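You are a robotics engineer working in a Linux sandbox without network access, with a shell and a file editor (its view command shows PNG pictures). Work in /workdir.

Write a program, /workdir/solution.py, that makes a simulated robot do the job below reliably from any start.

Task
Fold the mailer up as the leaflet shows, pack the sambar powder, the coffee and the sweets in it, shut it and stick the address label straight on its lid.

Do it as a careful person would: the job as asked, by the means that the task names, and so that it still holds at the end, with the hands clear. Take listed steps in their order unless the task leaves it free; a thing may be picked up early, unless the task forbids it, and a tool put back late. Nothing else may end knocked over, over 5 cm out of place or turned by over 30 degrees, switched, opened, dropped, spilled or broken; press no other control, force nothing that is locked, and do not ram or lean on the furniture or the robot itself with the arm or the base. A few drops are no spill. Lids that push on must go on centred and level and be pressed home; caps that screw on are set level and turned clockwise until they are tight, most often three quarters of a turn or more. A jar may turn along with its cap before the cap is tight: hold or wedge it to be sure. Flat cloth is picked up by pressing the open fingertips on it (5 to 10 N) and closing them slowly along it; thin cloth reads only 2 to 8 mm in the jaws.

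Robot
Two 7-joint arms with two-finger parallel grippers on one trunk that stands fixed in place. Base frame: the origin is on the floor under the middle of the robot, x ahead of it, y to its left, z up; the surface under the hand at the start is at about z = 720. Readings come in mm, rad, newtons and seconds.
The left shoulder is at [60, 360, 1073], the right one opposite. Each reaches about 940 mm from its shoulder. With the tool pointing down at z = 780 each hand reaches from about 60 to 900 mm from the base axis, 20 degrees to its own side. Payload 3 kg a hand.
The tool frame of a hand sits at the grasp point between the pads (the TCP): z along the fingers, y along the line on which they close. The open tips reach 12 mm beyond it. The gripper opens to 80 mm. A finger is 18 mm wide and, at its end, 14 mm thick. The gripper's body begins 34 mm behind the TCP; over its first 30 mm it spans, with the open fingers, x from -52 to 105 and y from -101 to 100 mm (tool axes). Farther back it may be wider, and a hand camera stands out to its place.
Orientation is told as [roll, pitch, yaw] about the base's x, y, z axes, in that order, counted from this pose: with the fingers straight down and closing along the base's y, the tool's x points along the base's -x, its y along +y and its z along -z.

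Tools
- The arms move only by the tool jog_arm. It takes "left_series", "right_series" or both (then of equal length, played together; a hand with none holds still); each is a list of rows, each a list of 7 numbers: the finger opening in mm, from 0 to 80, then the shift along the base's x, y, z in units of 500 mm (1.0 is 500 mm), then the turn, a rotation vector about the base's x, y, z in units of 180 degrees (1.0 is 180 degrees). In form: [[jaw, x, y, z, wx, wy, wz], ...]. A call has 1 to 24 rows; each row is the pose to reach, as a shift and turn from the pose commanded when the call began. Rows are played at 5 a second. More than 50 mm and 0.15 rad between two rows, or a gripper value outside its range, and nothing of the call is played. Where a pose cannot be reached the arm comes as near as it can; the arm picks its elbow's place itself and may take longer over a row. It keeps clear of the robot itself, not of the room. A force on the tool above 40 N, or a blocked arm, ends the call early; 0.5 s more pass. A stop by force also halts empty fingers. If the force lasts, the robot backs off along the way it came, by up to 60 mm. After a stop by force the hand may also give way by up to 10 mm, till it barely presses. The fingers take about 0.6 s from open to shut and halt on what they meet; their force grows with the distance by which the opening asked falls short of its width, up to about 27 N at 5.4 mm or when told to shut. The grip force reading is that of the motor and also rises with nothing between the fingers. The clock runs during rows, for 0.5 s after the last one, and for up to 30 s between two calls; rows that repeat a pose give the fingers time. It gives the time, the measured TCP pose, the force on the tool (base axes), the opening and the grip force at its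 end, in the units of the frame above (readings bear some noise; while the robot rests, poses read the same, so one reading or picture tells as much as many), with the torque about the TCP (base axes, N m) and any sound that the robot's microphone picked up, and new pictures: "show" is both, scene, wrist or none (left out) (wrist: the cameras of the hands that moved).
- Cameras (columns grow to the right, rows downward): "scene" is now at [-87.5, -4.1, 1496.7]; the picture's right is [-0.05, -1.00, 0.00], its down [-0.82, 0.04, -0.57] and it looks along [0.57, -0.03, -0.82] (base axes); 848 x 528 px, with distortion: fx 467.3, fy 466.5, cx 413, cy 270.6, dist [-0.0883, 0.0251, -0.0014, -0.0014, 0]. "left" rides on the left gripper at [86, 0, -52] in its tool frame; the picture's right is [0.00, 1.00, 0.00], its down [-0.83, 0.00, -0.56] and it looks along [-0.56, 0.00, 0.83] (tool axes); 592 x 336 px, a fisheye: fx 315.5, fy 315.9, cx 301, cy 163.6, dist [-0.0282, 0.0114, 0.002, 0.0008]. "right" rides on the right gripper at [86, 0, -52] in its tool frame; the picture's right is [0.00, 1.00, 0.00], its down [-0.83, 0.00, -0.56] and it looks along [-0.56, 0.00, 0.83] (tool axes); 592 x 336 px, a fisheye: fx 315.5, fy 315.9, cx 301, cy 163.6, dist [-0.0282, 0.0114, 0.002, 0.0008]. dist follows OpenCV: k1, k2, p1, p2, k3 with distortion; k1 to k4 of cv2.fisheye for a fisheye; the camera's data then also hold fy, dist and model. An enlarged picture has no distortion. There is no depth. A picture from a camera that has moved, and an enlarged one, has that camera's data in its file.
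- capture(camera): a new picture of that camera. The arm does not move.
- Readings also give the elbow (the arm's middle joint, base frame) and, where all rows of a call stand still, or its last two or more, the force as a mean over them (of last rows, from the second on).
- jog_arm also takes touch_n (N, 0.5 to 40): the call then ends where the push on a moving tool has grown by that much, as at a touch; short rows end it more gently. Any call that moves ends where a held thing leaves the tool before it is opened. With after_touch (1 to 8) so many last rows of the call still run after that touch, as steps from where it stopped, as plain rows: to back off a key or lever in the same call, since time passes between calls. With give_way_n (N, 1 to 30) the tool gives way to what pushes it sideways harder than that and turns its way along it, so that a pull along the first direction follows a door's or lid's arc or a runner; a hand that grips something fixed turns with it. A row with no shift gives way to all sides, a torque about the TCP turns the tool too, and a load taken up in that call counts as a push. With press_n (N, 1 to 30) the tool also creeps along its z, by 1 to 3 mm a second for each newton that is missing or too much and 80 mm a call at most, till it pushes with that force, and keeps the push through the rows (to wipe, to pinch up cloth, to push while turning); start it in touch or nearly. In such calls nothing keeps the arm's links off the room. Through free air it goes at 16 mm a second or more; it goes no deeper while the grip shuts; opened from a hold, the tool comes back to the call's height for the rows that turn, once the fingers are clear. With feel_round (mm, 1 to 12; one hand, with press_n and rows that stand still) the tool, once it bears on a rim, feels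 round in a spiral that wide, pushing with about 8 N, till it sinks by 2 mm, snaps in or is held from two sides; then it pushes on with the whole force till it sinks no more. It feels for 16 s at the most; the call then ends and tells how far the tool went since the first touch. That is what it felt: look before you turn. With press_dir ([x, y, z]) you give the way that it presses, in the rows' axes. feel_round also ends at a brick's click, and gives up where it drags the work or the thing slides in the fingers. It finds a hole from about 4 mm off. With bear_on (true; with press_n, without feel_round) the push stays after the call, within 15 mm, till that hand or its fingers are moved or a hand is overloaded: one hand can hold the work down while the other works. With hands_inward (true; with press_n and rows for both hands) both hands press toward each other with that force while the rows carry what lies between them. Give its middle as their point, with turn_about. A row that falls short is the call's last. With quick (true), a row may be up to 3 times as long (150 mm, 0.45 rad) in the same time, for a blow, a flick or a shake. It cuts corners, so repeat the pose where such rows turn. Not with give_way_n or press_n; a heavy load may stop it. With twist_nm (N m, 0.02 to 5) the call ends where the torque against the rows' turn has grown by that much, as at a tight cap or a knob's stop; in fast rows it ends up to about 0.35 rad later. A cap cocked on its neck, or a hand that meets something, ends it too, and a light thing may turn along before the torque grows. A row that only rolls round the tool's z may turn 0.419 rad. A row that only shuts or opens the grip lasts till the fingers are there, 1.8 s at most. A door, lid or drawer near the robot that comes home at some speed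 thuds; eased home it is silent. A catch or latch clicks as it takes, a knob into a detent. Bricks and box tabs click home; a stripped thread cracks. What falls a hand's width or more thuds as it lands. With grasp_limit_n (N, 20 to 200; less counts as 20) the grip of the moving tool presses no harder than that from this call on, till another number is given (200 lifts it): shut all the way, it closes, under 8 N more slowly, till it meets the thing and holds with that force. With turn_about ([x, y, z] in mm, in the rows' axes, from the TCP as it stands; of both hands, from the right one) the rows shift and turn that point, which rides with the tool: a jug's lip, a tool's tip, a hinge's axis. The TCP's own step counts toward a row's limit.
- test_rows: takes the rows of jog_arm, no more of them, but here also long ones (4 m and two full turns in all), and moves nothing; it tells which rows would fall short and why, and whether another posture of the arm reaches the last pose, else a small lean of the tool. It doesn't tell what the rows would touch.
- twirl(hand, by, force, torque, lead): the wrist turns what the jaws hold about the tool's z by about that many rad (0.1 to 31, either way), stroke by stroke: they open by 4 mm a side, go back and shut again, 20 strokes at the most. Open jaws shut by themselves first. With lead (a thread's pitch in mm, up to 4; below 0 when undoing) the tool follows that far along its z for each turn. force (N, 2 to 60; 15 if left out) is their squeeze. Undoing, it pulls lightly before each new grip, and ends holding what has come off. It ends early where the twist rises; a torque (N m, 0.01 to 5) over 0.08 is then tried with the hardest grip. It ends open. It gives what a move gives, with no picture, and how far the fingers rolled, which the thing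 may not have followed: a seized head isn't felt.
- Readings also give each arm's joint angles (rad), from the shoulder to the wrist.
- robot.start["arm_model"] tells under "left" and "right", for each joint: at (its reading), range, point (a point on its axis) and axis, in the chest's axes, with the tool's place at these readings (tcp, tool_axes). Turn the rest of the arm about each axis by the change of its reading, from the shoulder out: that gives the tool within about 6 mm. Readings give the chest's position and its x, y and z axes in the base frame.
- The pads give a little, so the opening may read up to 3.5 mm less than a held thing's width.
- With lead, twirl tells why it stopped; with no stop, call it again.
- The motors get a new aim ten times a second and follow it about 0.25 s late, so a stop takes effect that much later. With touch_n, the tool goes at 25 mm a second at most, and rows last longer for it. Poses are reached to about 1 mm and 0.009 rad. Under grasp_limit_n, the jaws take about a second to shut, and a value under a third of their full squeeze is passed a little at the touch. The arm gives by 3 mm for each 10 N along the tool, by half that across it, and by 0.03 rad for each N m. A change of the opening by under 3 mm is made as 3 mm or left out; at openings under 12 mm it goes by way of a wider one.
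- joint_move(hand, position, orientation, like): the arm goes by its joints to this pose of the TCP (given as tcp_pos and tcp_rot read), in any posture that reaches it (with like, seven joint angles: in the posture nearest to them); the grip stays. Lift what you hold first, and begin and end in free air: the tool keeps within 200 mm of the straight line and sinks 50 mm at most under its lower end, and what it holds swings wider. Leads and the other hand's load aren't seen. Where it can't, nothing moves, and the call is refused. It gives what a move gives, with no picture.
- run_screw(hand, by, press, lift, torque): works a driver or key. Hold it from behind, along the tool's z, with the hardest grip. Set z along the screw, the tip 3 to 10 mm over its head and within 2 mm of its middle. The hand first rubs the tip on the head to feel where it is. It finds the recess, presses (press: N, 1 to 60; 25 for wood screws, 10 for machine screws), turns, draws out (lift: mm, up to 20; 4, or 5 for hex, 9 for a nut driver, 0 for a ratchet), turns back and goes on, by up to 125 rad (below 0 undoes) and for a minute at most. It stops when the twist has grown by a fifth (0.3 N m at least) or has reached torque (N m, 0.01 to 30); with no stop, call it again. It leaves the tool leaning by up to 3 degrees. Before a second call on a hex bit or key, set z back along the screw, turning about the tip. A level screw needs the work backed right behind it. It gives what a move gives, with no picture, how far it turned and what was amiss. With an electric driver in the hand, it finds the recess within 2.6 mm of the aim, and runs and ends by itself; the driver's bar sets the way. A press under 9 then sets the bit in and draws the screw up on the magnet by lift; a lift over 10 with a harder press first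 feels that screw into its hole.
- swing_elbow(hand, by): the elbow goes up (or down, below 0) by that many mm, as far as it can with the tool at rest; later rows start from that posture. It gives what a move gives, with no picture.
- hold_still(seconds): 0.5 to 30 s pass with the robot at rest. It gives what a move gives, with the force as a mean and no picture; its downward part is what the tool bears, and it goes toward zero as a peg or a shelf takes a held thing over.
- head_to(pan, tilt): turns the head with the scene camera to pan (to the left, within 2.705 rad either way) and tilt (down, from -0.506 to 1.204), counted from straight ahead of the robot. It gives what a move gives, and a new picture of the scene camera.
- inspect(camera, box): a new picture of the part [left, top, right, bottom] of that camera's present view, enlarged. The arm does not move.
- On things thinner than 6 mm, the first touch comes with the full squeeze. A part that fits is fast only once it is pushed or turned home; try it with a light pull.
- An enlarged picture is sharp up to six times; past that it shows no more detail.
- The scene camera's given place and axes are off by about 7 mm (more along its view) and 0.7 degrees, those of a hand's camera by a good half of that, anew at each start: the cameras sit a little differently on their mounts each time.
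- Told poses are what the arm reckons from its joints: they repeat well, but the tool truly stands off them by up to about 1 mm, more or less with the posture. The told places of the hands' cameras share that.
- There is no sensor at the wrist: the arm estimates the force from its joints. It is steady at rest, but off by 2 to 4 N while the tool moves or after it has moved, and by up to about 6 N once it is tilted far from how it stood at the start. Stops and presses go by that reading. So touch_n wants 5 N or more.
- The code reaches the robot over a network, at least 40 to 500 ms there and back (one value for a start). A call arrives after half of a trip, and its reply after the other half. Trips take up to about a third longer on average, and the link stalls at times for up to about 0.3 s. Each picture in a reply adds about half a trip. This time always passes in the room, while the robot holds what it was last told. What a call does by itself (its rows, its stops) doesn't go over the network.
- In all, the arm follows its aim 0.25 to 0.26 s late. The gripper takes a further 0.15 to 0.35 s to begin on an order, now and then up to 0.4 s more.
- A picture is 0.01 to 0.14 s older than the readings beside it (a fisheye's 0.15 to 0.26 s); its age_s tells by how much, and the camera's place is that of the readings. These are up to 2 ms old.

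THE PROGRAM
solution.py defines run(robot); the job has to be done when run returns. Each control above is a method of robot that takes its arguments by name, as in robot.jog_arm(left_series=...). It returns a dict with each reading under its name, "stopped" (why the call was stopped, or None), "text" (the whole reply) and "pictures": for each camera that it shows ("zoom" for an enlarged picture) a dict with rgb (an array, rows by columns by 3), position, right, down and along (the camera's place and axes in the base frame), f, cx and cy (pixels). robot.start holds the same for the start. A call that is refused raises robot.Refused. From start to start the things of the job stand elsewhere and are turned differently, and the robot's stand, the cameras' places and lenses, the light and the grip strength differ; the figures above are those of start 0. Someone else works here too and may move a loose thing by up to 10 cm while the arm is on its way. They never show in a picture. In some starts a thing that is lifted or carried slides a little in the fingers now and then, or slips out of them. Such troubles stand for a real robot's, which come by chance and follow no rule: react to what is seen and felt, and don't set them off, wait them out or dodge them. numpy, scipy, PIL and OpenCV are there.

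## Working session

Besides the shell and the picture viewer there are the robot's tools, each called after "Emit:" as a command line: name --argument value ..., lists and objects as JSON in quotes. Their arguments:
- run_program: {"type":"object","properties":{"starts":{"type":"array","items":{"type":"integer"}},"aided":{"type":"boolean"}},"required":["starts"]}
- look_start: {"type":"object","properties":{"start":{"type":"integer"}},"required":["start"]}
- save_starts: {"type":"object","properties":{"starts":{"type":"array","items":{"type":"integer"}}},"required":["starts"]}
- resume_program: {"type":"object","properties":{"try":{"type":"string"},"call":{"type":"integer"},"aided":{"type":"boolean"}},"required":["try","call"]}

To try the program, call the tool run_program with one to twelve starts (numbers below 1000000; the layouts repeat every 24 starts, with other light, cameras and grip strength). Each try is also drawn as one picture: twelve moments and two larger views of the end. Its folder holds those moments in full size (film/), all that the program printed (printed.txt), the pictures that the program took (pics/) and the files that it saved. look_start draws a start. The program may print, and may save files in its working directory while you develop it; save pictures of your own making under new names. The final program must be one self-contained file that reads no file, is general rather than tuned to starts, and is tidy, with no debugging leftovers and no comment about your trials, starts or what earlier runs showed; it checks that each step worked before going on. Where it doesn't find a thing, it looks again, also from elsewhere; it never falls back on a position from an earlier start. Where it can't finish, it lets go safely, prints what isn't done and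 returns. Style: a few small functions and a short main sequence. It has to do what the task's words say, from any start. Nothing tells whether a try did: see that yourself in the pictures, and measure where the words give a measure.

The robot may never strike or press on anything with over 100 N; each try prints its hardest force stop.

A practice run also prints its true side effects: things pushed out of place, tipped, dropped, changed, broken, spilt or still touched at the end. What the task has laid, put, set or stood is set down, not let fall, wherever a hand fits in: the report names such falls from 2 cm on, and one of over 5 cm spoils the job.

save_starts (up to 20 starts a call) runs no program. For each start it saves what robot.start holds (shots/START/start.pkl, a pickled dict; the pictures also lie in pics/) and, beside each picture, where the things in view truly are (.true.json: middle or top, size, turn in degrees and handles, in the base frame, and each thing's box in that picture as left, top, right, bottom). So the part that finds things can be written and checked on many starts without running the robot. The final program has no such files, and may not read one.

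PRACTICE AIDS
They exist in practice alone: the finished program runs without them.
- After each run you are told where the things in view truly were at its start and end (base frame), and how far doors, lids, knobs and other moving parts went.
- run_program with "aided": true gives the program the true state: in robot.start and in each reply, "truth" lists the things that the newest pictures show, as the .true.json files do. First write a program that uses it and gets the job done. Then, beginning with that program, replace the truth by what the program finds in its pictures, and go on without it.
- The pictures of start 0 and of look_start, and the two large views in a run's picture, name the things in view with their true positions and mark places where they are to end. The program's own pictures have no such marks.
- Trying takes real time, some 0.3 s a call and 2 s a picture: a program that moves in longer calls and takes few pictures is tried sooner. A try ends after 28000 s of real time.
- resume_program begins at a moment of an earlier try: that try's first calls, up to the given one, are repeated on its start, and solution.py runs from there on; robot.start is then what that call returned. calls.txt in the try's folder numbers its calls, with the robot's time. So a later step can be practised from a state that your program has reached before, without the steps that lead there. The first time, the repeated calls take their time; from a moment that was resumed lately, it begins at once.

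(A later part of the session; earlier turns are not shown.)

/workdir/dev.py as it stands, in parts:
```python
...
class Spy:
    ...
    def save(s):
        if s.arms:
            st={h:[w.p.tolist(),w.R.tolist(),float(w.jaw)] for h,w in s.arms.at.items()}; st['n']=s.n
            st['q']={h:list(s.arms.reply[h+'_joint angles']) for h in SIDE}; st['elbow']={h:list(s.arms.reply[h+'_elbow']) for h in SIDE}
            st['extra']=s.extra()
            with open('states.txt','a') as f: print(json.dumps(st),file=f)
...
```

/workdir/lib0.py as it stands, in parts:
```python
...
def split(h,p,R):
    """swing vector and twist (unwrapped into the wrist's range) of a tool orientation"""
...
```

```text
truly, at the end (base frame, mm): mailer middle [505.0, -1.0, 721.0], turned -92.0 degrees; address label middle [503.0, -19.0, 790.0], turned -92.0 degrees; label feeder middle [394.0, -279.0, 757.0], turned -71.0 degrees; mailer left wall top middle [509.0, 89.0, 791.0], turned to 88.6 degrees (shut 90.0, open 0.0); mailer left outer wall middle [509.0, 92.0, 756.0], turned to 89.6 degrees (shut 90.0, open 0.0); mailer left front ear middle [478.0, 90.0, 755.0], turned to 89.5 degrees (shut 90.0, open 0.0); mailer left inner wall middle [509.0, 85.0, 757.0], turned to 90.8 degrees (shut 90.0, open 0.0); mailer left lid wing middle [510.0, 79.0, 763.0], turned to 93.9 degrees (shut 90.0, open 0.0); mailer right wall top middle [501.0, -91.0, 791.0], turned to 87.2 degrees (shut 90.0, open 0.0); mailer right outer wall middle [501.0, -95.0, 756.0], turned to 89.6 degrees (shut 90.0, open 0.0); mailer right front ear middle [471.0, -90.0, 755.0], turned to 89.5 degrees (shut 90.0, open 0.0); mailer right inner wall middle [502.0, -87.0, 757.0], turned to 92.2 degrees (shut 90.0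, open 0.0); mailer right lid wing middle [504.0, -81.0, 763.0], turned to 94.8 degrees (shut 90.0, open 0.0); mailer lid middle [505.0, -1.0, 788.0], turned to 91.5 degrees (shut 90.0, open 0.0); mailer front wall middle [451.0, 1.0, 756.0], turned to 89.3 degrees (shut 90.0, open 0.0); mailer tuck flap middle [454.0, 1.0, 755.0], turned to 88.1 degrees (shut 90.0, open 0.0)
truly, parts that move: mailer right outer wall turns from 90 (shut) to 0 (open) degrees: -0 at the start, -0 to 90.4 on the way, 89.6 at the end; mailer right back ear turns from 90 (shut) to 0 (open) degrees: 0 at the start, -20.6 to 157.7 on the way, 89.5 at the end; mailer right wall top turns from 90 (shut) to 0 (open) degrees: 0 at the start, -0.2 to 99.1 on the way, 87.2 at the end; mailer right inner wall turns from 90 (shut) to 0 (open) degrees: 0 at the start, -0.2 to 105 on the way, 92.2 at the end; mailer left front ear turns from 90 (shut) to 0 (open) degrees: -0 at the start, -0 to 150.3 on the way, 89.5 at the end; mailer back wall turns from 90 (shut) to 0 (open) degrees: -0 at the start, -0.1 to 145.3 on the way, 91 at the end; mailer right front ear turns from 90 (shut) to 0 (open) degrees: -0 at the start, -0 to 151.3 on the way, 89.5 at the end; mailer left inner wall turns from 90 (shut) to 0 (open) degrees: 0 at the start, 0 to 104.8 on the way, 90.8 at the end
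The mailer is folded, packed, shut and labelled.

start 103: the program ran to its end; ended at 950 s after 518 calls; force stops 0; side effects: none; picture: runs/097_start103/film.png
truly, at the start (base frame, mm): mailer middle [389.0, -28.0, 721.0], turned -115.0 degrees; sambar powder middle [473.0, 413.0, 738.0], turned 124.0 degrees; mailer inside top [393.0, -29.0, 723.0], turned -115.0 degrees; coffee middle [406.0, 361.0, 738.0], turned 128.0 degrees; sweets middle [339.0, 309.0, 738.0], turned 132.0 degrees; address label middle [337.0, -394.0, 795.0], turned -111.0 degrees; parcel goods board middle [406.0, 361.0, 724.0], turned 128.0 degrees; mailer tuck flap middle [624.0, -137.0, 721.0], turned to -0.0 degrees (shut 90.0, open 0.0); mailer lid middle [548.0, -102.0, 721.0], turned to -0.0 degrees (shut 90.0, open 0.0); mailer right lid wing middle [503.0, -199.0, 721.0], turned to 0.0 degrees (shut 90.0, open 0.0); mailer left inner wall middle [475.0, 156.0, 721.0], turned to 0.0 degrees (shut 90.0, open 0.0); mailer left lid wing middle [594.0, -4.0, 721.0], turned to 0.0 degrees (shut 90.0, open 0.0); mailer back wall middle [470.0, -65.0, 721.0], turned to -0.0 degrees (shut 90.0, open 0.0); mailer left wall top middle [459.0, 123.0, 721.0], turned to 0.0 degrees (shut 90.0, open 0.0); mailer right back ear middle [420.0, -168.0, 721.0], turned to 0.0 degrees (shut 90.0, open 0.0); mailer left front ear middle [359.0, 112.0, 721.0], turned to -0.0 degrees (shut 90.0, open 0.0)
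truly, at the end (base frame, mm): mailer middle [502.0, 20.0, 721.0], turned -91.0 degrees; address label middle [501.0, 2.0, 790.0], turned -91.0 degrees; mailer left wall top middle [504.0, 110.0, 791.0], turned to 88.6 degrees (shut 90.0, open 0.0); mailer left outer wall middle [504.0, 114.0, 756.0], turned to 89.6 degrees (shut 90.0, open 0.0); mailer left front ear middle [474.0, 111.0, 755.0], turned to 89.5 degrees (shut 90.0, open 0.0); mailer left inner wall middle [504.0, 106.0, 757.0], turned to 90.8 degrees (shut 90.0, open 0.0); mailer left lid wing middle [506.0, 100.0, 763.0], turned to 94.0 degrees (shut 90.0, open 0.0); mailer right wall top middle [500.0, -70.0, 791.0], turned to 89.0 degrees (shut 90.0, open 0.0); mailer right outer wall middle [500.0, -73.0, 756.0], turned to 89.6 degrees (shut 90.0, open 0.0); mailer right front ear middle [470.0, -69.0, 755.0], turned to 89.5 degrees (shut 90.0, open 0.0); mailer right inner wall middle [500.0, -66.0, 757.0], turned to 90.4 degrees (shut 90.0, open 0.0); mailer right lid wing middle [502.0, -60.0, 763.0], turned to 93.9 degrees (shut 90.0, open 0.0); parcel goods board middle [406.0, 361.0, 724.0], turned 128.0 degrees; label feeder middle [375.0, -408.0, 757.0], turned -111.0 degrees; mailer lid middle [503.0, 20.0, 788.0], turned to 91.5 degrees (shut 90.0, open 0.0); mailer front wall middle [448.0, 21.0, 756.0], turned to 89.4 degrees (shut 90.0, open 0.0)
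truly, parts that move: mailer tuck flap turns from 90 (shut) to 0 (open) degrees: -0 at the start, -0 to 117 on the way, 88.1 at the end; mailer lid turns from 90 (shut) to 0 (open) degrees: -0 at the start, -1.7 to 91.5 on the way, 91.5 at the end; mailer right lid wing turns from 90 (shut) to 0 (open) degrees: 0 at the start, 0 to 159.3 on the way, 93.9 at the end; mailer left inner wall turns from 90 (shut) to 0 (open) degrees: 0 at the start, 0 to 100.6 on the way, 90.8 at the end; mailer left lid wing turns from 90 (shut) to 0 (open) degrees: 0 at the start, 0 to 159.3 on the way, 94 at the end; mailer back wall turns from 90 (shut) to 0 (open) degrees: -0 at the start, -0 to 144.7 on the way, 91 at the end; mailer left wall top turns from 90 (shut) to 0 (open) degrees: 0 at the start, -0.3 to 92.8 on the way, 88.6 at the end; mailer right back ear turns from 90 (shut) to 0 (open) degrees: 0 at the start, -19.1 to 156.7 on the way, 89.5 at the end
The mailer is folded, packed, shut and labelled.

start 104: the program ran to its end; ended at 949 s after 522 calls; force stops 0; side effects: none; picture: runs/097_start104/film.png
truly, at the start (base frame, mm): mailer middle [456.0, 125.0, 721.0], turned -134.0 degrees; sambar powder middle [611.0, 497.0, 738.0], turned 73.0 degrees; mailer inside top [459.0, 122.0, 723.0], turned -134.0 degrees; coffee middle [528.0, 516.0, 738.0], turned 77.0 degrees; sweets middle [445.0, 535.0, 738.0], turned 81.0 degrees; address label middle [441.0, -204.0, 795.0], turned -112.0 degrees; mailer left lid wing middle [657.0, 80.0, 721.0], turned to 0.0 degrees (shut 90.0, open 0.0); mailer lid middle [582.0, 2.0, 721.0], turned to -0.0 degrees (shut 90.0, open 0.0); mailer tuck flap middle [642.0, -56.0, 721.0], turned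 to -0.0 degrees (shut 90.0, open 0.0); mailer back wall middle [520.0, 63.0, 721.0], turned to -0.0 degrees (shut 90.0, open 0.0); mailer left back ear middle [598.0, 146.0, 721.0], turned to 0.0 degrees (shut 90.0, open 0.0); parcel goods board middle [528.0, 516.0, 724.0], turned 77.0 degrees; mailer right lid wing middle [507.0, -74.0, 721.0], turned to 0.0 degrees (shut 90.0, open 0.0); mailer leaflet middle [927.0, 34.0, 853.0], turned -94.0 degrees; mailer right back ear middle [439.0, -18.0, 721.0], turned to 0.0 degrees (shut 90.0, open 0.0); mailer left outer wall middle [545.0, 216.0, 721.0], turned to -0.0 degrees (shut 90.0, open 0.0)
truly, at the end (base frame, mm): mailer middle [501.0, 58.0, 721.0], turned -94.0 degrees; address label middle [499.0, 40.0, 790.0], turned -93.0 degrees; label feeder middle [479.0, -219.0, 757.0], turned -112.0 degrees; mailer left wall top middle [507.0, 148.0, 791.0], turned to 90.2 degrees (shut 90.0, open 0.0); mailer left outer wall middle [508.0, 152.0, 756.0], turned to 89.6 degrees (shut 90.0, open 0.0); mailer left front ear middle [477.0, 150.0, 755.0], turned to 89.5 degrees (shut 90.0, open 0.0); mailer left lid wing middle [509.0, 138.0, 763.0], turned to 93.6 degrees (shut 90.0, open 0.0); mailer left inner wall middle [507.0, 145.0, 757.0], turned to 89.2 degrees (shut 90.0, open 0.0); mailer right wall top middle [495.0, -32.0, 791.0], turned to 88.4 degrees (shut 90.0, open 0.0); mailer right outer wall middle [495.0, -35.0, 756.0], turned to 89.6 degrees (shut 90.0, open 0.0); mailer right front ear middle [465.0, -29.0, 755.0], turned to 89.5 degrees (shut 90.0, open 0.0); mailer right inner wall middle [495.0, -28.0, 757.0], turned to 91.0 degrees (shut 90.0, open 0.0); mailer right lid wing middle [497.0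, -22.0, 763.0], turned to 92.9 degrees (shut 90.0, open 0.0); mailer lid middle [502.0, 58.0, 788.0], turned to 91.5 degrees (shut 90.0, open 0.0); mailer front wall middle [447.0, 62.0, 756.0], turned to 89.4 degrees (shut 90.0, open 0.0); mailer tuck flap middle [450.0, 62.0, 755.0], turned to 88.1 degrees (shut 90.0, open 0.0)
truly, parts that move: mailer left lid wing turns from 90 (shut) to 0 (open) degrees: 0 at the start, 0 to 160.9 on the way, 93.6 at the end; mailer lid turns from 90 (shut) to 0 (open) degrees: -0 at the start, -1.5 to 91.5 on the way, 91.5 at the end; mailer tuck flap turns from 90 (shut) to 0 (open) degrees: -0 at the start, -0 to 117.5 on the way, 88.1 at the end; mailer back wall turns from 90 (shut) to 0 (open) degrees: -0 at the start, -0 to 145.3 on the way, 91 at the end; mailer left back ear turns from 90 (shut) to 0 (open) degrees: 0 at the start, -20.7 to 145.3 on the way, 89.5 at the end; mailer right lid wing turns from 90 (shut) to 0 (open) degrees: 0 at the start, 0 to 160.3 on the way, 92.9 at the end; mailer right back ear turns from 90 (shut) to 0 (open) degrees: 0 at the start, -20.7 to 157.5 on the way, 89.5 at the end; mailer left outer wall turns from 90 (shut) to 0 (open) degrees: -0 at the start, -0 to 90.4 on the way, 89.6 at the end
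The mailer is folded, packed, shut and labelled.

start 105: the program ran to its end; ended at 1056 s after 528 calls; force stops 0; side effects: none; picture: runs/097_start105/film.png
truly, at the start (base frame, mm): mailer middle [430.0, 29.0, 721.0], turned -124.0 degrees; sambar powder middle [374.0, 379.0, 738.0], turned -27.0 degrees; mailer inside top [433.0, 27.0, 723.0], turned -124.0 degrees; coffee middle [407.0, 458.0, 738.0], turned -23.0 degrees; sweets middle [440.0, 536.0, 738.0], turned -19.0 degrees; address label middle [410.0, -296.0, 795.0], turned -67.0 degrees; parcel goods board middle [407.0, 458.0, 724.0], turned -23.0 degrees; mailer back wall middle [503.0, -21.0, 721.0], turned to -0.0 degrees (shut 90.0, open 0.0); mailer right back ear middle [438.0, -114.0, 721.0], turned to 0.0 degrees (shut 90.0, open 0.0); mailer lid middle [575.0, -69.0, 721.0], turned to -0.0 degrees (shut 90.0, open 0.0); mailer right lid wing middle [515.0, -158.0, 721.0], turned to 0.0 degrees (shut 90.0, open 0.0); mailer right outer wall middle [358.0, -77.0, 721.0], turned to -0.0 degrees (shut 90.0, open 0.0); mailer left back ear middle [566.0, 74.0, 721.0], turned to 0.0 degrees (shut 90.0, open 0.0); mailer right wall top middle [337.0, -108.0, 721.0], turned to 0.0 degrees (shut 90.0, open 0.0); mailer left lid wing middle [635.0, 20.0, 721.0], turned to 0.0 degrees (shut 90.0, open 0.0); mailer tuck flap middle [644.0, -116.0, 721.0], turned to -0.0 degrees (shut 90.0, open 0.0)
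truly, at the end (base frame, mm): mailer middle [510.0, 0.0, 721.0], turned -92.0 degrees; address label middle [508.0, -19.0, 790.0], turned -91.0 degrees; label feeder middle [447.0, -280.0, 757.0], turned -67.0 degrees; mailer left wall top middle [513.0, 90.0, 791.0], turned to 88.4 degrees (shut 90.0, open 0.0); mailer left outer wall middle [513.0, 94.0, 756.0], turned to 89.6 degrees (shut 90.0, open 0.0); mailer left front ear middle [483.0, 91.0, 755.0], turned to 89.5 degrees (shut 90.0, open 0.0); mailer left inner wall middle [513.0, 87.0, 757.0], turned to 91.0 degrees (shut 90.0, open 0.0); mailer left lid wing middle [514.0, 80.0, 763.0], turned to 94.1 degrees (shut 90.0, open 0.0); mailer right wall top middle [506.0, -90.0, 791.0], turned to 87.9 degrees (shut 90.0, open 0.0); mailer right outer wall middle [506.0, -93.0, 756.0], turned to 89.6 degrees (shut 90.0, open 0.0); mailer right front ear middle [476.0, -89.0, 755.0], turned to 89.5 degrees (shut 90.0, open 0.0); mailer right inner wall middle [506.0, -86.0, 757.0], turned to 91.5 degrees (shut 90.0, open 0.0); mailer right lid wing middle [508.0, -80.0, 763.0], turned to 94.4 degrees (shut 90.0, open 0.0); mailer lid middle [510.0, 0.0, 788.0], turned to 91.5 degrees (shut 90.0, open 0.0); mailer front wall middle [455.0, 2.0, 756.0], turned to 89.4 degrees (shut 90.0, open 0.0); mailer tuck flap middle [458.0, 2.0, 755.0], turned to 88.1 degrees (shut 90.0, open 0.0)
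truly, parts that move: mailer back wall turns from 90 (shut) to 0 (open) degrees: -0 at the start, -0.1 to 145.3 on the way, 91 at the end; mailer right back ear turns from 90 (shut) to 0 (open) degrees: 0 at the start, -20.8 to 157.4 on the way, 89.5 at the end; mailer lid turns from 90 (shut) to 0 (open) degrees: -0 at the start, -1.6 to 91.5 on the way, 91.5 at the end; mailer right lid wing turns from 90 (shut) to 0 (open) degrees: 0 at the start, 0 to 160.8 on the way, 94.4 at the end; mailer right outer wall turns from 90 (shut) to 0 (open) degrees: -0 at the start, -0 to 90.4 on the way, 89.6 at the end; mailer left back ear turns from 90 (shut) to 0 (open) degrees: 0 at the start, -20.8 to 144.9 on the way, 89.5 at the end; mailer right wall top turns from 90 (shut) to 0 (open) degrees: 0 at the start, 0 to 98.8 on the way, 87.9 at the end; mailer left lid wing turns from 90 (shut) to 0 (open) degrees: 0 at the start, 0 to 160.8 on the way, 94.1 at the end
The mailer is folded, packed, shut and labelled.

start 106: the program ran to its end; ended at 971 s after 528 calls; force stops 0; side effects: none; picture: runs/097_start106/film.png
truly, at the start (base frame, mm): mailer middle [479.0, 59.0, 721.0], turned -159.0 degrees; sambar powder middle [450.0, 468.0, 738.0], turned -163.0 degrees; mailer inside top [481.0, 55.0, 723.0], turned -159.0 degrees; coffee middle [480.0, 389.0, 738.0], turned -159.0 degrees; sweets middle [511.0, 309.0, 738.0], turned -155.0 degrees; address label middle [507.0, -375.0, 795.0], turned -99.0 degrees; mailer back wall middle [510.0, -24.0, 721.0], turned to -0.0 degrees (shut 90.0, open 0.0); mailer lid middle [541.0, -106.0, 721.0], turned to -0.0 degrees (shut 90.0, open 0.0); mailer right back ear middle [403.0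, -63.0, 721.0], turned to 0.0 degrees (shut 90.0, open 0.0); mailer right lid wing middle [440.0, -143.0, 721.0], turned to 0.0 degrees (shut 90.0, open 0.0); mailer right outer wall middle [359.0, 13.0, 721.0], turned to -0.0 degrees (shut 90.0, open 0.0); mailer tuck flap middle [570.0, -183.0, 721.0], turned to -0.0 degrees (shut 90.0, open 0.0); parcel goods board middle [480.0, 389.0, 724.0], turned -159.0 degrees; mailer left back ear middle [616.0, 17.0, 721.0], turned to 0.0 degrees (shut 90.0, open 0.0); mailer left lid wing middle [642.0, -67.0, 721.0], turned to 0.0 degrees (shut 90.0, open 0.0); mailer right wall top middle [324.0, 0.0, 721.0], turned to -0.0 degrees (shut 90.0, open 0.0)
truly, at the end (base frame, mm): mailer middle [510.0, 2.0, 721.0], turned -92.0 degrees; address label middle [508.0, -17.0, 790.0], turned -90.0 degrees; mailer left wall top middle [513.0, 92.0, 791.0], turned to 88.4 degrees (shut 90.0, open 0.0); mailer left outer wall middle [513.0, 95.0, 756.0], turned to 89.6 degrees (shut 90.0, open 0.0); mailer left front ear middle [483.0, 93.0, 755.0], turned to 89.5 degrees (shut 90.0, open 0.0); mailer left inner wall middle [513.0, 88.0, 757.0], turned to 91.0 degrees (shut 90.0, open 0.0); mailer left lid wing middle [515.0, 82.0, 763.0], turned to 94.5 degrees (shut 90.0, open 0.0); mailer right wall top middle [508.0, -88.0, 791.0], turned to 88.3 degrees (shut 90.0, open 0.0); label feeder middle [547.0, -382.0, 757.0], turned -99.0 degrees; mailer right outer wall middle [508.0, -92.0, 756.0], turned to 89.6 degrees (shut 90.0, open 0.0); mailer right front ear middle [478.0, -87.0, 755.0], turned to 89.5 degrees (shut 90.0, open 0.0); mailer right inner wall middle [508.0, -84.0, 757.0], turned to 91.1 degrees (shut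 90.0, open 0.0); mailer right lid wing middle [510.0, -78.0, 763.0], turned to 93.9 degrees (shut 90.0, open 0.0); parcel goods board middle [480.0, 389.0, 724.0], turned -159.0 degrees; mailer lid middle [511.0, 2.0, 788.0], turned to 91.5 degrees (shut 90.0, open 0.0); mailer front wall middle [456.0, 4.0, 756.0], turned to 89.4 degrees (shut 90.0, open 0.0)
truly, parts that move: mailer back wall turns from 90 (shut) to 0 (open) degrees: -0 at the start, -0 to 145.6 on the way, 91 at the end; mailer lid turns from 90 (shut) to 0 (open) degrees: -0 at the start, -1.8 to 91.5 on the way, 91.5 at the end; mailer right back ear turns from 90 (shut) to 0 (open) degrees: 0 at the start, -21.4 to 157 on the way, 89.5 at the end; mailer right lid wing turns from 90 (shut) to 0 (open) degrees: 0 at the start, 0 to 160.8 on the way, 93.9 at the end; mailer right outer wall turns from 90 (shut) to 0 (open) degrees: -0 at the start, -0.3 to 90.4 on the way, 89.6 at the end; mailer tuck flap turns from 90 (shut) to 0 (open) degrees: -0 at the start, -0 to 117.6 on the way, 88.1 at the end; mailer left back ear turns from 90 (shut) to 0 (open) degrees: 0 at the start, -21.4 to 146.1 on the way, 89.5 at the end; mailer left lid wing turns from 90 (shut) to 0 (open) degrees: 0 at the start, 0 to 160.3 on the way, 94.5 at the end
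The mailer is folded, packed, shut and labelled.

start 107: the program ran to its end; ended at 937 s after 527 calls; force stops 0; side effects: none; picture: runs/097_start107/film.png
truly, at the start (base frame, mm): mailer middle [465.0, 82.0, 721.0], turned -70.0 degrees; sambar powder middle [569.0, 499.0, 738.0], turned 116.0 degrees; mailer inside top [468.0, 83.0, 723.0], turned -70.0 degrees; coffee middle [496.0, 456.0, 738.0], turned 120.0 degrees; sweets middle [422.0, 414.0, 738.0], turned 124.0 degrees; address label middle [451.0, -233.0, 795.0], turned -107.0 degrees; mailer right outer wall middle [508.0, -39.0, 721.0], turned to -0.0 degrees (shut 90.0, open 0.0); mailer right wall top middle [521.0, -75.0, 721.0], turned to 0.0 degrees (shut 90.0, open 0.0); mailer right front ear middle [421.0, -55.0, 721.0], turned to -0.0 degrees (shut 90.0, open 0.0); mailer right inner wall middle [533.0, -110.0, 721.0], turned to 0.0 degrees (shut 90.0, open 0.0); mailer right back ear middle [585.0, 4.0, 721.0], turned to 0.0 degrees (shut 90.0, open 0.0); mailer front wall middle [382.0, 52.0, 721.0], turned to 0.0 degrees (shut 90.0, open 0.0); parcel goods board middle [496.0, 456.0, 724.0], turned 120.0 degrees; label feeder middle [490.0, -244.0, 757.0], turned -107.0 degrees; mailer back wall middle [548.0, 111.0, 721.0], turned to -0.0 degrees (shut 90.0, open 0.0); mailer left inner wall middle [396.0, 273.0, 721.0], turned to 0.0 degrees (shut 90.0, open 0.0)
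truly, at the end (base frame, mm): mailer middle [501.0, 30.0, 721.0], turned -94.0 degrees; address label middle [497.0, 11.0, 790.0], turned -93.0 degrees; label feeder middle [490.0, -244.0, 757.0], turned -107.0 degrees; mailer left wall top middle [507.0, 120.0, 791.0], turned to 88.6 degrees (shut 90.0, open 0.0); mailer left outer wall middle [507.0, 123.0, 756.0], turned to 89.6 degrees (shut 90.0, open 0.0); mailer left front ear middle [477.0, 122.0, 755.0], turned to 89.5 degrees (shut 90.0, open 0.0); mailer left inner wall middle [507.0, 116.0, 757.0], turned to 90.8 degrees (shut 90.0, open 0.0); mailer left lid wing middle [508.0, 109.0, 763.0], turned to 94.7 degrees (shut 90.0, open 0.0); mailer right wall top middle [494.0, -60.0, 791.0], turned to 88.2 degrees (shut 90.0, open 0.0); mailer right outer wall middle [494.0, -63.0, 756.0], turned to 89.6 degrees (shut 90.0, open 0.0); mailer right front ear middle [464.0, -58.0, 755.0], turned to 89.5 degrees (shut 90.0, open 0.0); mailer right inner wall middle [494.0, -56.0, 757.0], turned to 91.2 degrees (shut 90.0, open 0.0); mailer right lid wing middle [496.0, -50.0, 763.0], turned to 94.6 degrees (shut 90.0, open 0.0); mailer lid middle [501.0, 30.0, 788.0], turned to 91.5 degrees (shut 90.0, open 0.0); mailer front wall middle [446.0, 34.0, 756.0], turned to 89.4 degrees (shut 90.0, open 0.0); mailer tuck flap middle [449.0, 34.0, 755.0], turned to 88.1 degrees (shut 90.0, open 0.0)
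truly, parts that move: mailer right outer wall turns from 90 (shut) to 0 (open) degrees: -0 at the start, -0.7 to 90.4 on the way, 89.6 at the end; mailer right wall top turns from 90 (shut) to 0 (open) degrees: 0 at the start, 0 to 98.4 on the way, 88.2 at the end; mailer right front ear turns from 90 (shut) to 0 (open) degrees: -0 at the start, -0.5 to 151.2 on the way, 89.5 at the end; mailer right inner wall turns from 90 (shut) to 0 (open) degrees: 0 at the start, 0 to 104.2 on the way, 91.2 at the end; mailer right back ear turns from 90 (shut) to 0 (open) degrees: 0 at the start, -21.8 to 156.8 on the way, 89.5 at the end; mailer front wall turns from 90 (shut) to 0 (open) degrees: 0 at the start, 0 to 134.5 on the way, 89.4 at the end; mailer back wall turns from 90 (shut) to 0 (open) degrees: -0 at the start, -0 to 145.7 on the way, 91 at the end; mailer left inner wall turns from 90 (shut) to 0 (open) degrees: 0 at the start, 0 to 104.3 on the way, 90.8 at the end
The mailer is folded, packed, shut and labelled.

start 108: the program ran to its end; ended at 1000 s after 562 calls; force stops 0; side effects: none; picture: runs/097_start108/film.png
truly, at the start (base frame, mm): mailer middle [479.0, 119.0, 721.0], turned -127.0 degrees; sambar powder middle [390.0, 399.0, 738.0], turned -86.0 degrees; mailer inside top [482.0, 117.0, 723.0], turned -127.0 degrees; coffee middle [474.0, 410.0, 738.0], turned -82.0 degrees; sweets middle [558.0, 422.0, 738.0], turned -78.0 degrees; address label middle [482.0, -289.0, 795.0], turned -61.0 degrees; mailer lid middle [619.0, 13.0, 721.0], turned to -0.0 degrees (shut 90.0, open 0.0); mailer back wall middle [550.0, 66.0, 721.0], turned to -0.0 degrees (shut 90.0, open 0.0); mailer right lid wing middle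 [553.0, -72.0, 721.0], turned to 0.0 degrees (shut 90.0, open 0.0); mailer tuck flap middle [685.0, -38.0, 721.0], turned to -0.0 degrees (shut 90.0, open 0.0); mailer right back ear middle [479.0, -24.0, 721.0], turned to 0.0 degrees (shut 90.0, open 0.0); mailer left lid wing middle [684.0, 99.0, 721.0], turned to 0.0 degrees (shut 90.0, open 0.0); mailer left back ear middle [617.0, 157.0, 721.0], turned to 0.0 degrees (shut 90.0, open 0.0); parcel goods board middle [474.0, 410.0, 724.0], turned -82.0 degrees; mailer right outer wall middle [401.0, 17.0, 721.0], turned to -0.0 degrees (shut 90.0, open 0.0); mailer right wall top middle [379.0, -13.0, 721.0], turned to 0.0 degrees (shut 90.0, open 0.0)
truly, at the end (base frame, mm): mailer middle [499.0, 18.0, 721.0], turned -92.0 degrees; address label middle [498.0, 0.0, 790.0], turned -91.0 degrees; label feeder middle [517.0, -269.0, 757.0], turned -61.0 degrees; mailer left wall top middle [502.0, 109.0, 791.0], turned to 88.4 degrees (shut 90.0, open 0.0); mailer left outer wall middle [502.0, 112.0, 756.0], turned to 89.6 degrees (shut 90.0, open 0.0); mailer left front ear middle [472.0, 110.0, 755.0], turned to 89.5 degrees (shut 90.0, open 0.0); mailer left lid wing middle [504.0, 99.0, 763.0], turned to 92.6 degrees (shut 90.0, open 0.0); mailer left inner wall middle [502.0, 105.0, 757.0], turned to 91.0 degrees (shut 90.0, open 0.0); mailer right wall top middle [496.0, -72.0, 791.0], turned to 88.1 degrees (shut 90.0, open 0.0); mailer right outer wall middle [496.0, -75.0, 756.0], turned to 89.6 degrees (shut 90.0, open 0.0); mailer right front ear middle [466.0, -71.0, 755.0], turned to 89.5 degrees (shut 90.0, open 0.0); mailer right inner wall middle [496.0, -68.0, 757.0], turned to 91.3 degrees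 (shut 90.0, open 0.0); mailer right lid wing middle [498.0, -61.0, 763.0], turned to 94.7 degrees (shut 90.0, open 0.0); mailer lid middle [500.0, 18.0, 788.0], turned to 91.5 degrees (shut 90.0, open 0.0); parcel goods board middle [474.0, 410.0, 724.0], turned -82.0 degrees; mailer front wall middle [445.0, 20.0, 756.0], turned to 89.4 degrees (shut 90.0, open 0.0)
truly, parts that move: mailer lid turns from 90 (shut) to 0 (open) degrees: -0 at the start, -1.5 to 91.5 on the way, 91.5 at the end; mailer back wall turns from 90 (shut) to 0 (open) degrees: -0 at the start, -0 to 145.3 on the way, 91 at the end; mailer right lid wing turns from 90 (shut) to 0 (open) degrees: 0 at the start, 0 to 160.9 on the way, 94.7 at the end; mailer tuck flap turns from 90 (shut) to 0 (open) degrees: -0 at the start, -0 to 117.2 on the way, 88.1 at the end; mailer right back ear turns from 90 (shut) to 0 (open) degrees: 0 at the start, -20.8 to 157.7 on the way, 89.5 at the end; mailer left lid wing turns from 90 (shut) to 0 (open) degrees: 0 at the start, 0 to 159.5 on the way, 92.6 at the end; mailer left back ear turns from 90 (shut) to 0 (open) degrees: 0 at the start, -20.8 to 145.7 on the way, 89.5 at the end; mailer right outer wall turns from 90 (shut) to 0 (open) degrees: -0 at the start, -0.8 to 90.4 on the way, 89.6 at the end
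Could not pack the coffee: the carton is not in the jaws
The mailer is folded, packed, shut and labelled.
```

```bash
cd /workdir; ls runs/097_start96/pics | grep png | tail -62 | tr '\n' ' '; ls runs/097_start96/film
```

```text
331_left.png 334_left.png 337_left.png 348_left.png 355_right.png 357_left.png 358_zoom.png 362_left.png 366_left.png 369_left.png 379_left.png 387_right.png 389_left.png 390_zoom.png 394_left.png 397_left.png 400_left.png 411_left.png 419_right.png 421_left.png 422_zoom.png 426_right.png 428_left.png 429_zoom.png 439_right.png 441_left.png 442_zoom.png 448_right.png 450_left.png 451_zoom.png 456_right.png 458_left.png 459_zoom.png 468_right.png 470_left.png 471_zoom.png 479_right.png 481_left.png 482_zoom.png 489_right.png 491_left.png 492_zoom.png 500_right.png 502_left.png 503_zoom.png 514_right.png 516_left.png 517_zoom.png 524_right.png 526_left.png 527_zoom.png 530_right.png 534_right.png 541_zoom.png 544_right.png 546_left.png 547_zoom.png 549_zoom.png 567_right.png 569_left.png 570_zoom.png 571_zoom.png 00_0s.png
01_30s.png
02_65s.png
03_101s.png
04_147s.png
05_216s.png
06_314s.png
07_435s.png
08_603s.png
09_709s.png
10_833s.png
11_956s.png
```

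```bash
cd /workdir && cat > q25.py <<'E'
import sys,glob,os
from PIL import Image,ImageDraw
ds=[d for n in sys.argv[1:] for d in sorted(glob.glob(f'runs/{n}_*'),key=lambda d:int(d.split('start')[1]))]
W,H=200,200; cols=4; rows=-(-len(ds)//cols)
out=Image.new('RGB',(cols*2*W,rows*H))
for i,d in enumerate(ds):
    P=sorted(glob.glob(d+'/pics/*.png'),key=lambda p:int(os.path.basename(p).split('_')[0]))
    k=[j for j in range(len(P)-1) if 'left' in P[j] and 'left' in P[j-1] and j<len(P)-30][-1]
    z=[p for p in P[k:] if 'zoom' in p][0]
    for c,p in enumerate((z,[p for p in P if 'zoom' in p][-2])):
        im=Image.open(p).convert('RGB'); w,h=im.size; s=int(min(w,h)*.6); im=im.crop(((w-s)//2,(h-s)//2+s//8,(w+s)//2,(h+s)//2+s//8)).resize((W,H),Image.LANCZOS)
        ImageDraw.Draw(im).text((3,3),d.split('start')[1],fill='yellow'); out.paste(im,((i%cols*2+c)*W,i//cols*H))
out.save('v/a.png')
E
python3 q25.py 094 097
```

```text
(no output)
```

View /workdir/v/a.png

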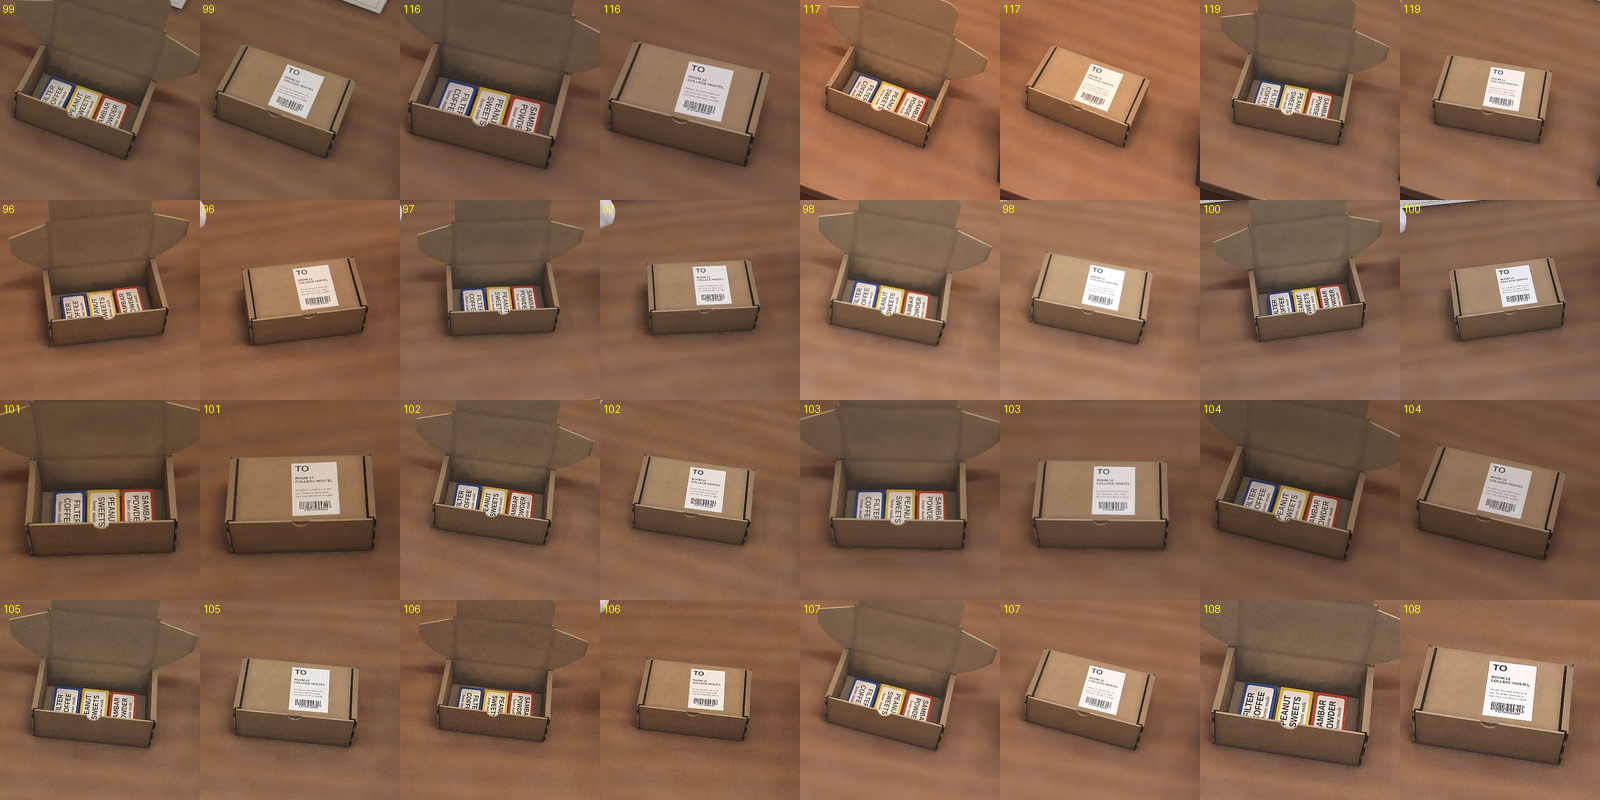

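```bash
cd /workdir && ls runs/097_start108/pics | grep png | sed -n 92,125p | tr '\n' ' '; echo; ls runs/097_start98/pics | grep png | sed -n 12,50p | tr '\n' ' '; echo; ls runs/094_start116/pics | grep png | sed -n 12,40p | tr '\n' ' '
```

```text
321_zoom.png 332_right.png 334_left.png 335_zoom.png 339_left.png 342_left.png 345_left.png 357_left.png 364_right.png 366_left.png 367_zoom.png 371_left.png 375_left.png 378_left.png 400_right.png 402_left.png 403_zoom.png 407_left.png 410_left.png 413_left.png 424_left.png 431_right.png 433_left.png 434_zoom.png 438_left.png 441_left.png 444_left.png 456_left.png 464_right.png 466_left.png 467_zoom.png 472_right.png 474_left.png 475_zoom.png 
027_left.png 031_right.png 033_left.png 035_right.png 038_left.png 039_zoom.png 047_right.png 049_left.png 050_zoom.png 061_right.png 063_left.png 064_zoom.png 068_right.png 070_left.png 071_zoom.png 079_right.png 081_left.png 082_zoom.png 092_right.png 094_left.png 095_zoom.png 108_right.png 110_left.png 111_zoom.png 116_right.png 118_left.png 119_zoom.png 140_right.png 142_left.png 143_zoom.png 160_right.png 162_left.png 163_zoom.png 168_right.png 170_left.png 171_zoom.png 191_right.png 193_left.png 194_zoom.png 
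027_left.png 031_right.png 033_left.png 036_right.png 038_left.png 039_zoom.png 049_right.png 051_left.png 052_zoom.png 062_right.png 065_left.png 066_zoom.png 070_right.png 072_left.png 073_zoom.png 081_right.png 083_left.png 085_zoom.png 106_right.png 108_left.png 110_zoom.png 114_right.png 116_left.png 117_zoom.png 125_right.png 127_left.png 128_zoom.png 137_right.png 140_left.png 
```

```bash
cd /workdir && cat > q26.py <<'E'
import sys
from PIL import Image,ImageDraw
P=sys.argv[1:]; W,H=400,240; cols=4
out=Image.new('RGB',(cols*W,-(-len(P)//cols)*H))
for i,p in enumerate(P):
    d,n=p.split(':'); im=Image.open(f'runs/{d}/pics/{n}.png').convert('RGB'); im.thumbnail((W,H)); ImageDraw.Draw(im).text((3,3),p,fill='yellow'); out.paste(im,(i%cols*W,i//cols*H))
out.save('v/a.png')
E
python3 q26.py 097_start108:{378_left,403_zoom,407_left,413_left} 097_start98:{079_right,092_right,095_zoom} 094_start116:049_right; sed -n 345,368p runs/097_start108/calls.txt | tr '\n' ';'
```

```text
345 596.8 s joint_move;346 598.0 s joint_move;347 598.8 s joint_move;348 600.6 s joint_move;349 601.9 s jog_arm;350 604.6 s joint_move;351 607.6 s joint_move;352 608.9 s jog_arm;353 609.8 s joint_move;354 610.9 s hold_still;355 611.0 s capture;356 612.1 s hold_still;357 612.2 s capture;358 612.4 s inspect;359 614.1 s jog_arm;360 615.5 s jog_arm;361 616.6 s hold_still;362 616.7 s capture;363 621.3 s jog_arm;364 622.4 s hold_still;365 622.5 s capture;366 624.2 s jog_arm;367 625.4 s hold_still;368 625.5 s capture;
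```

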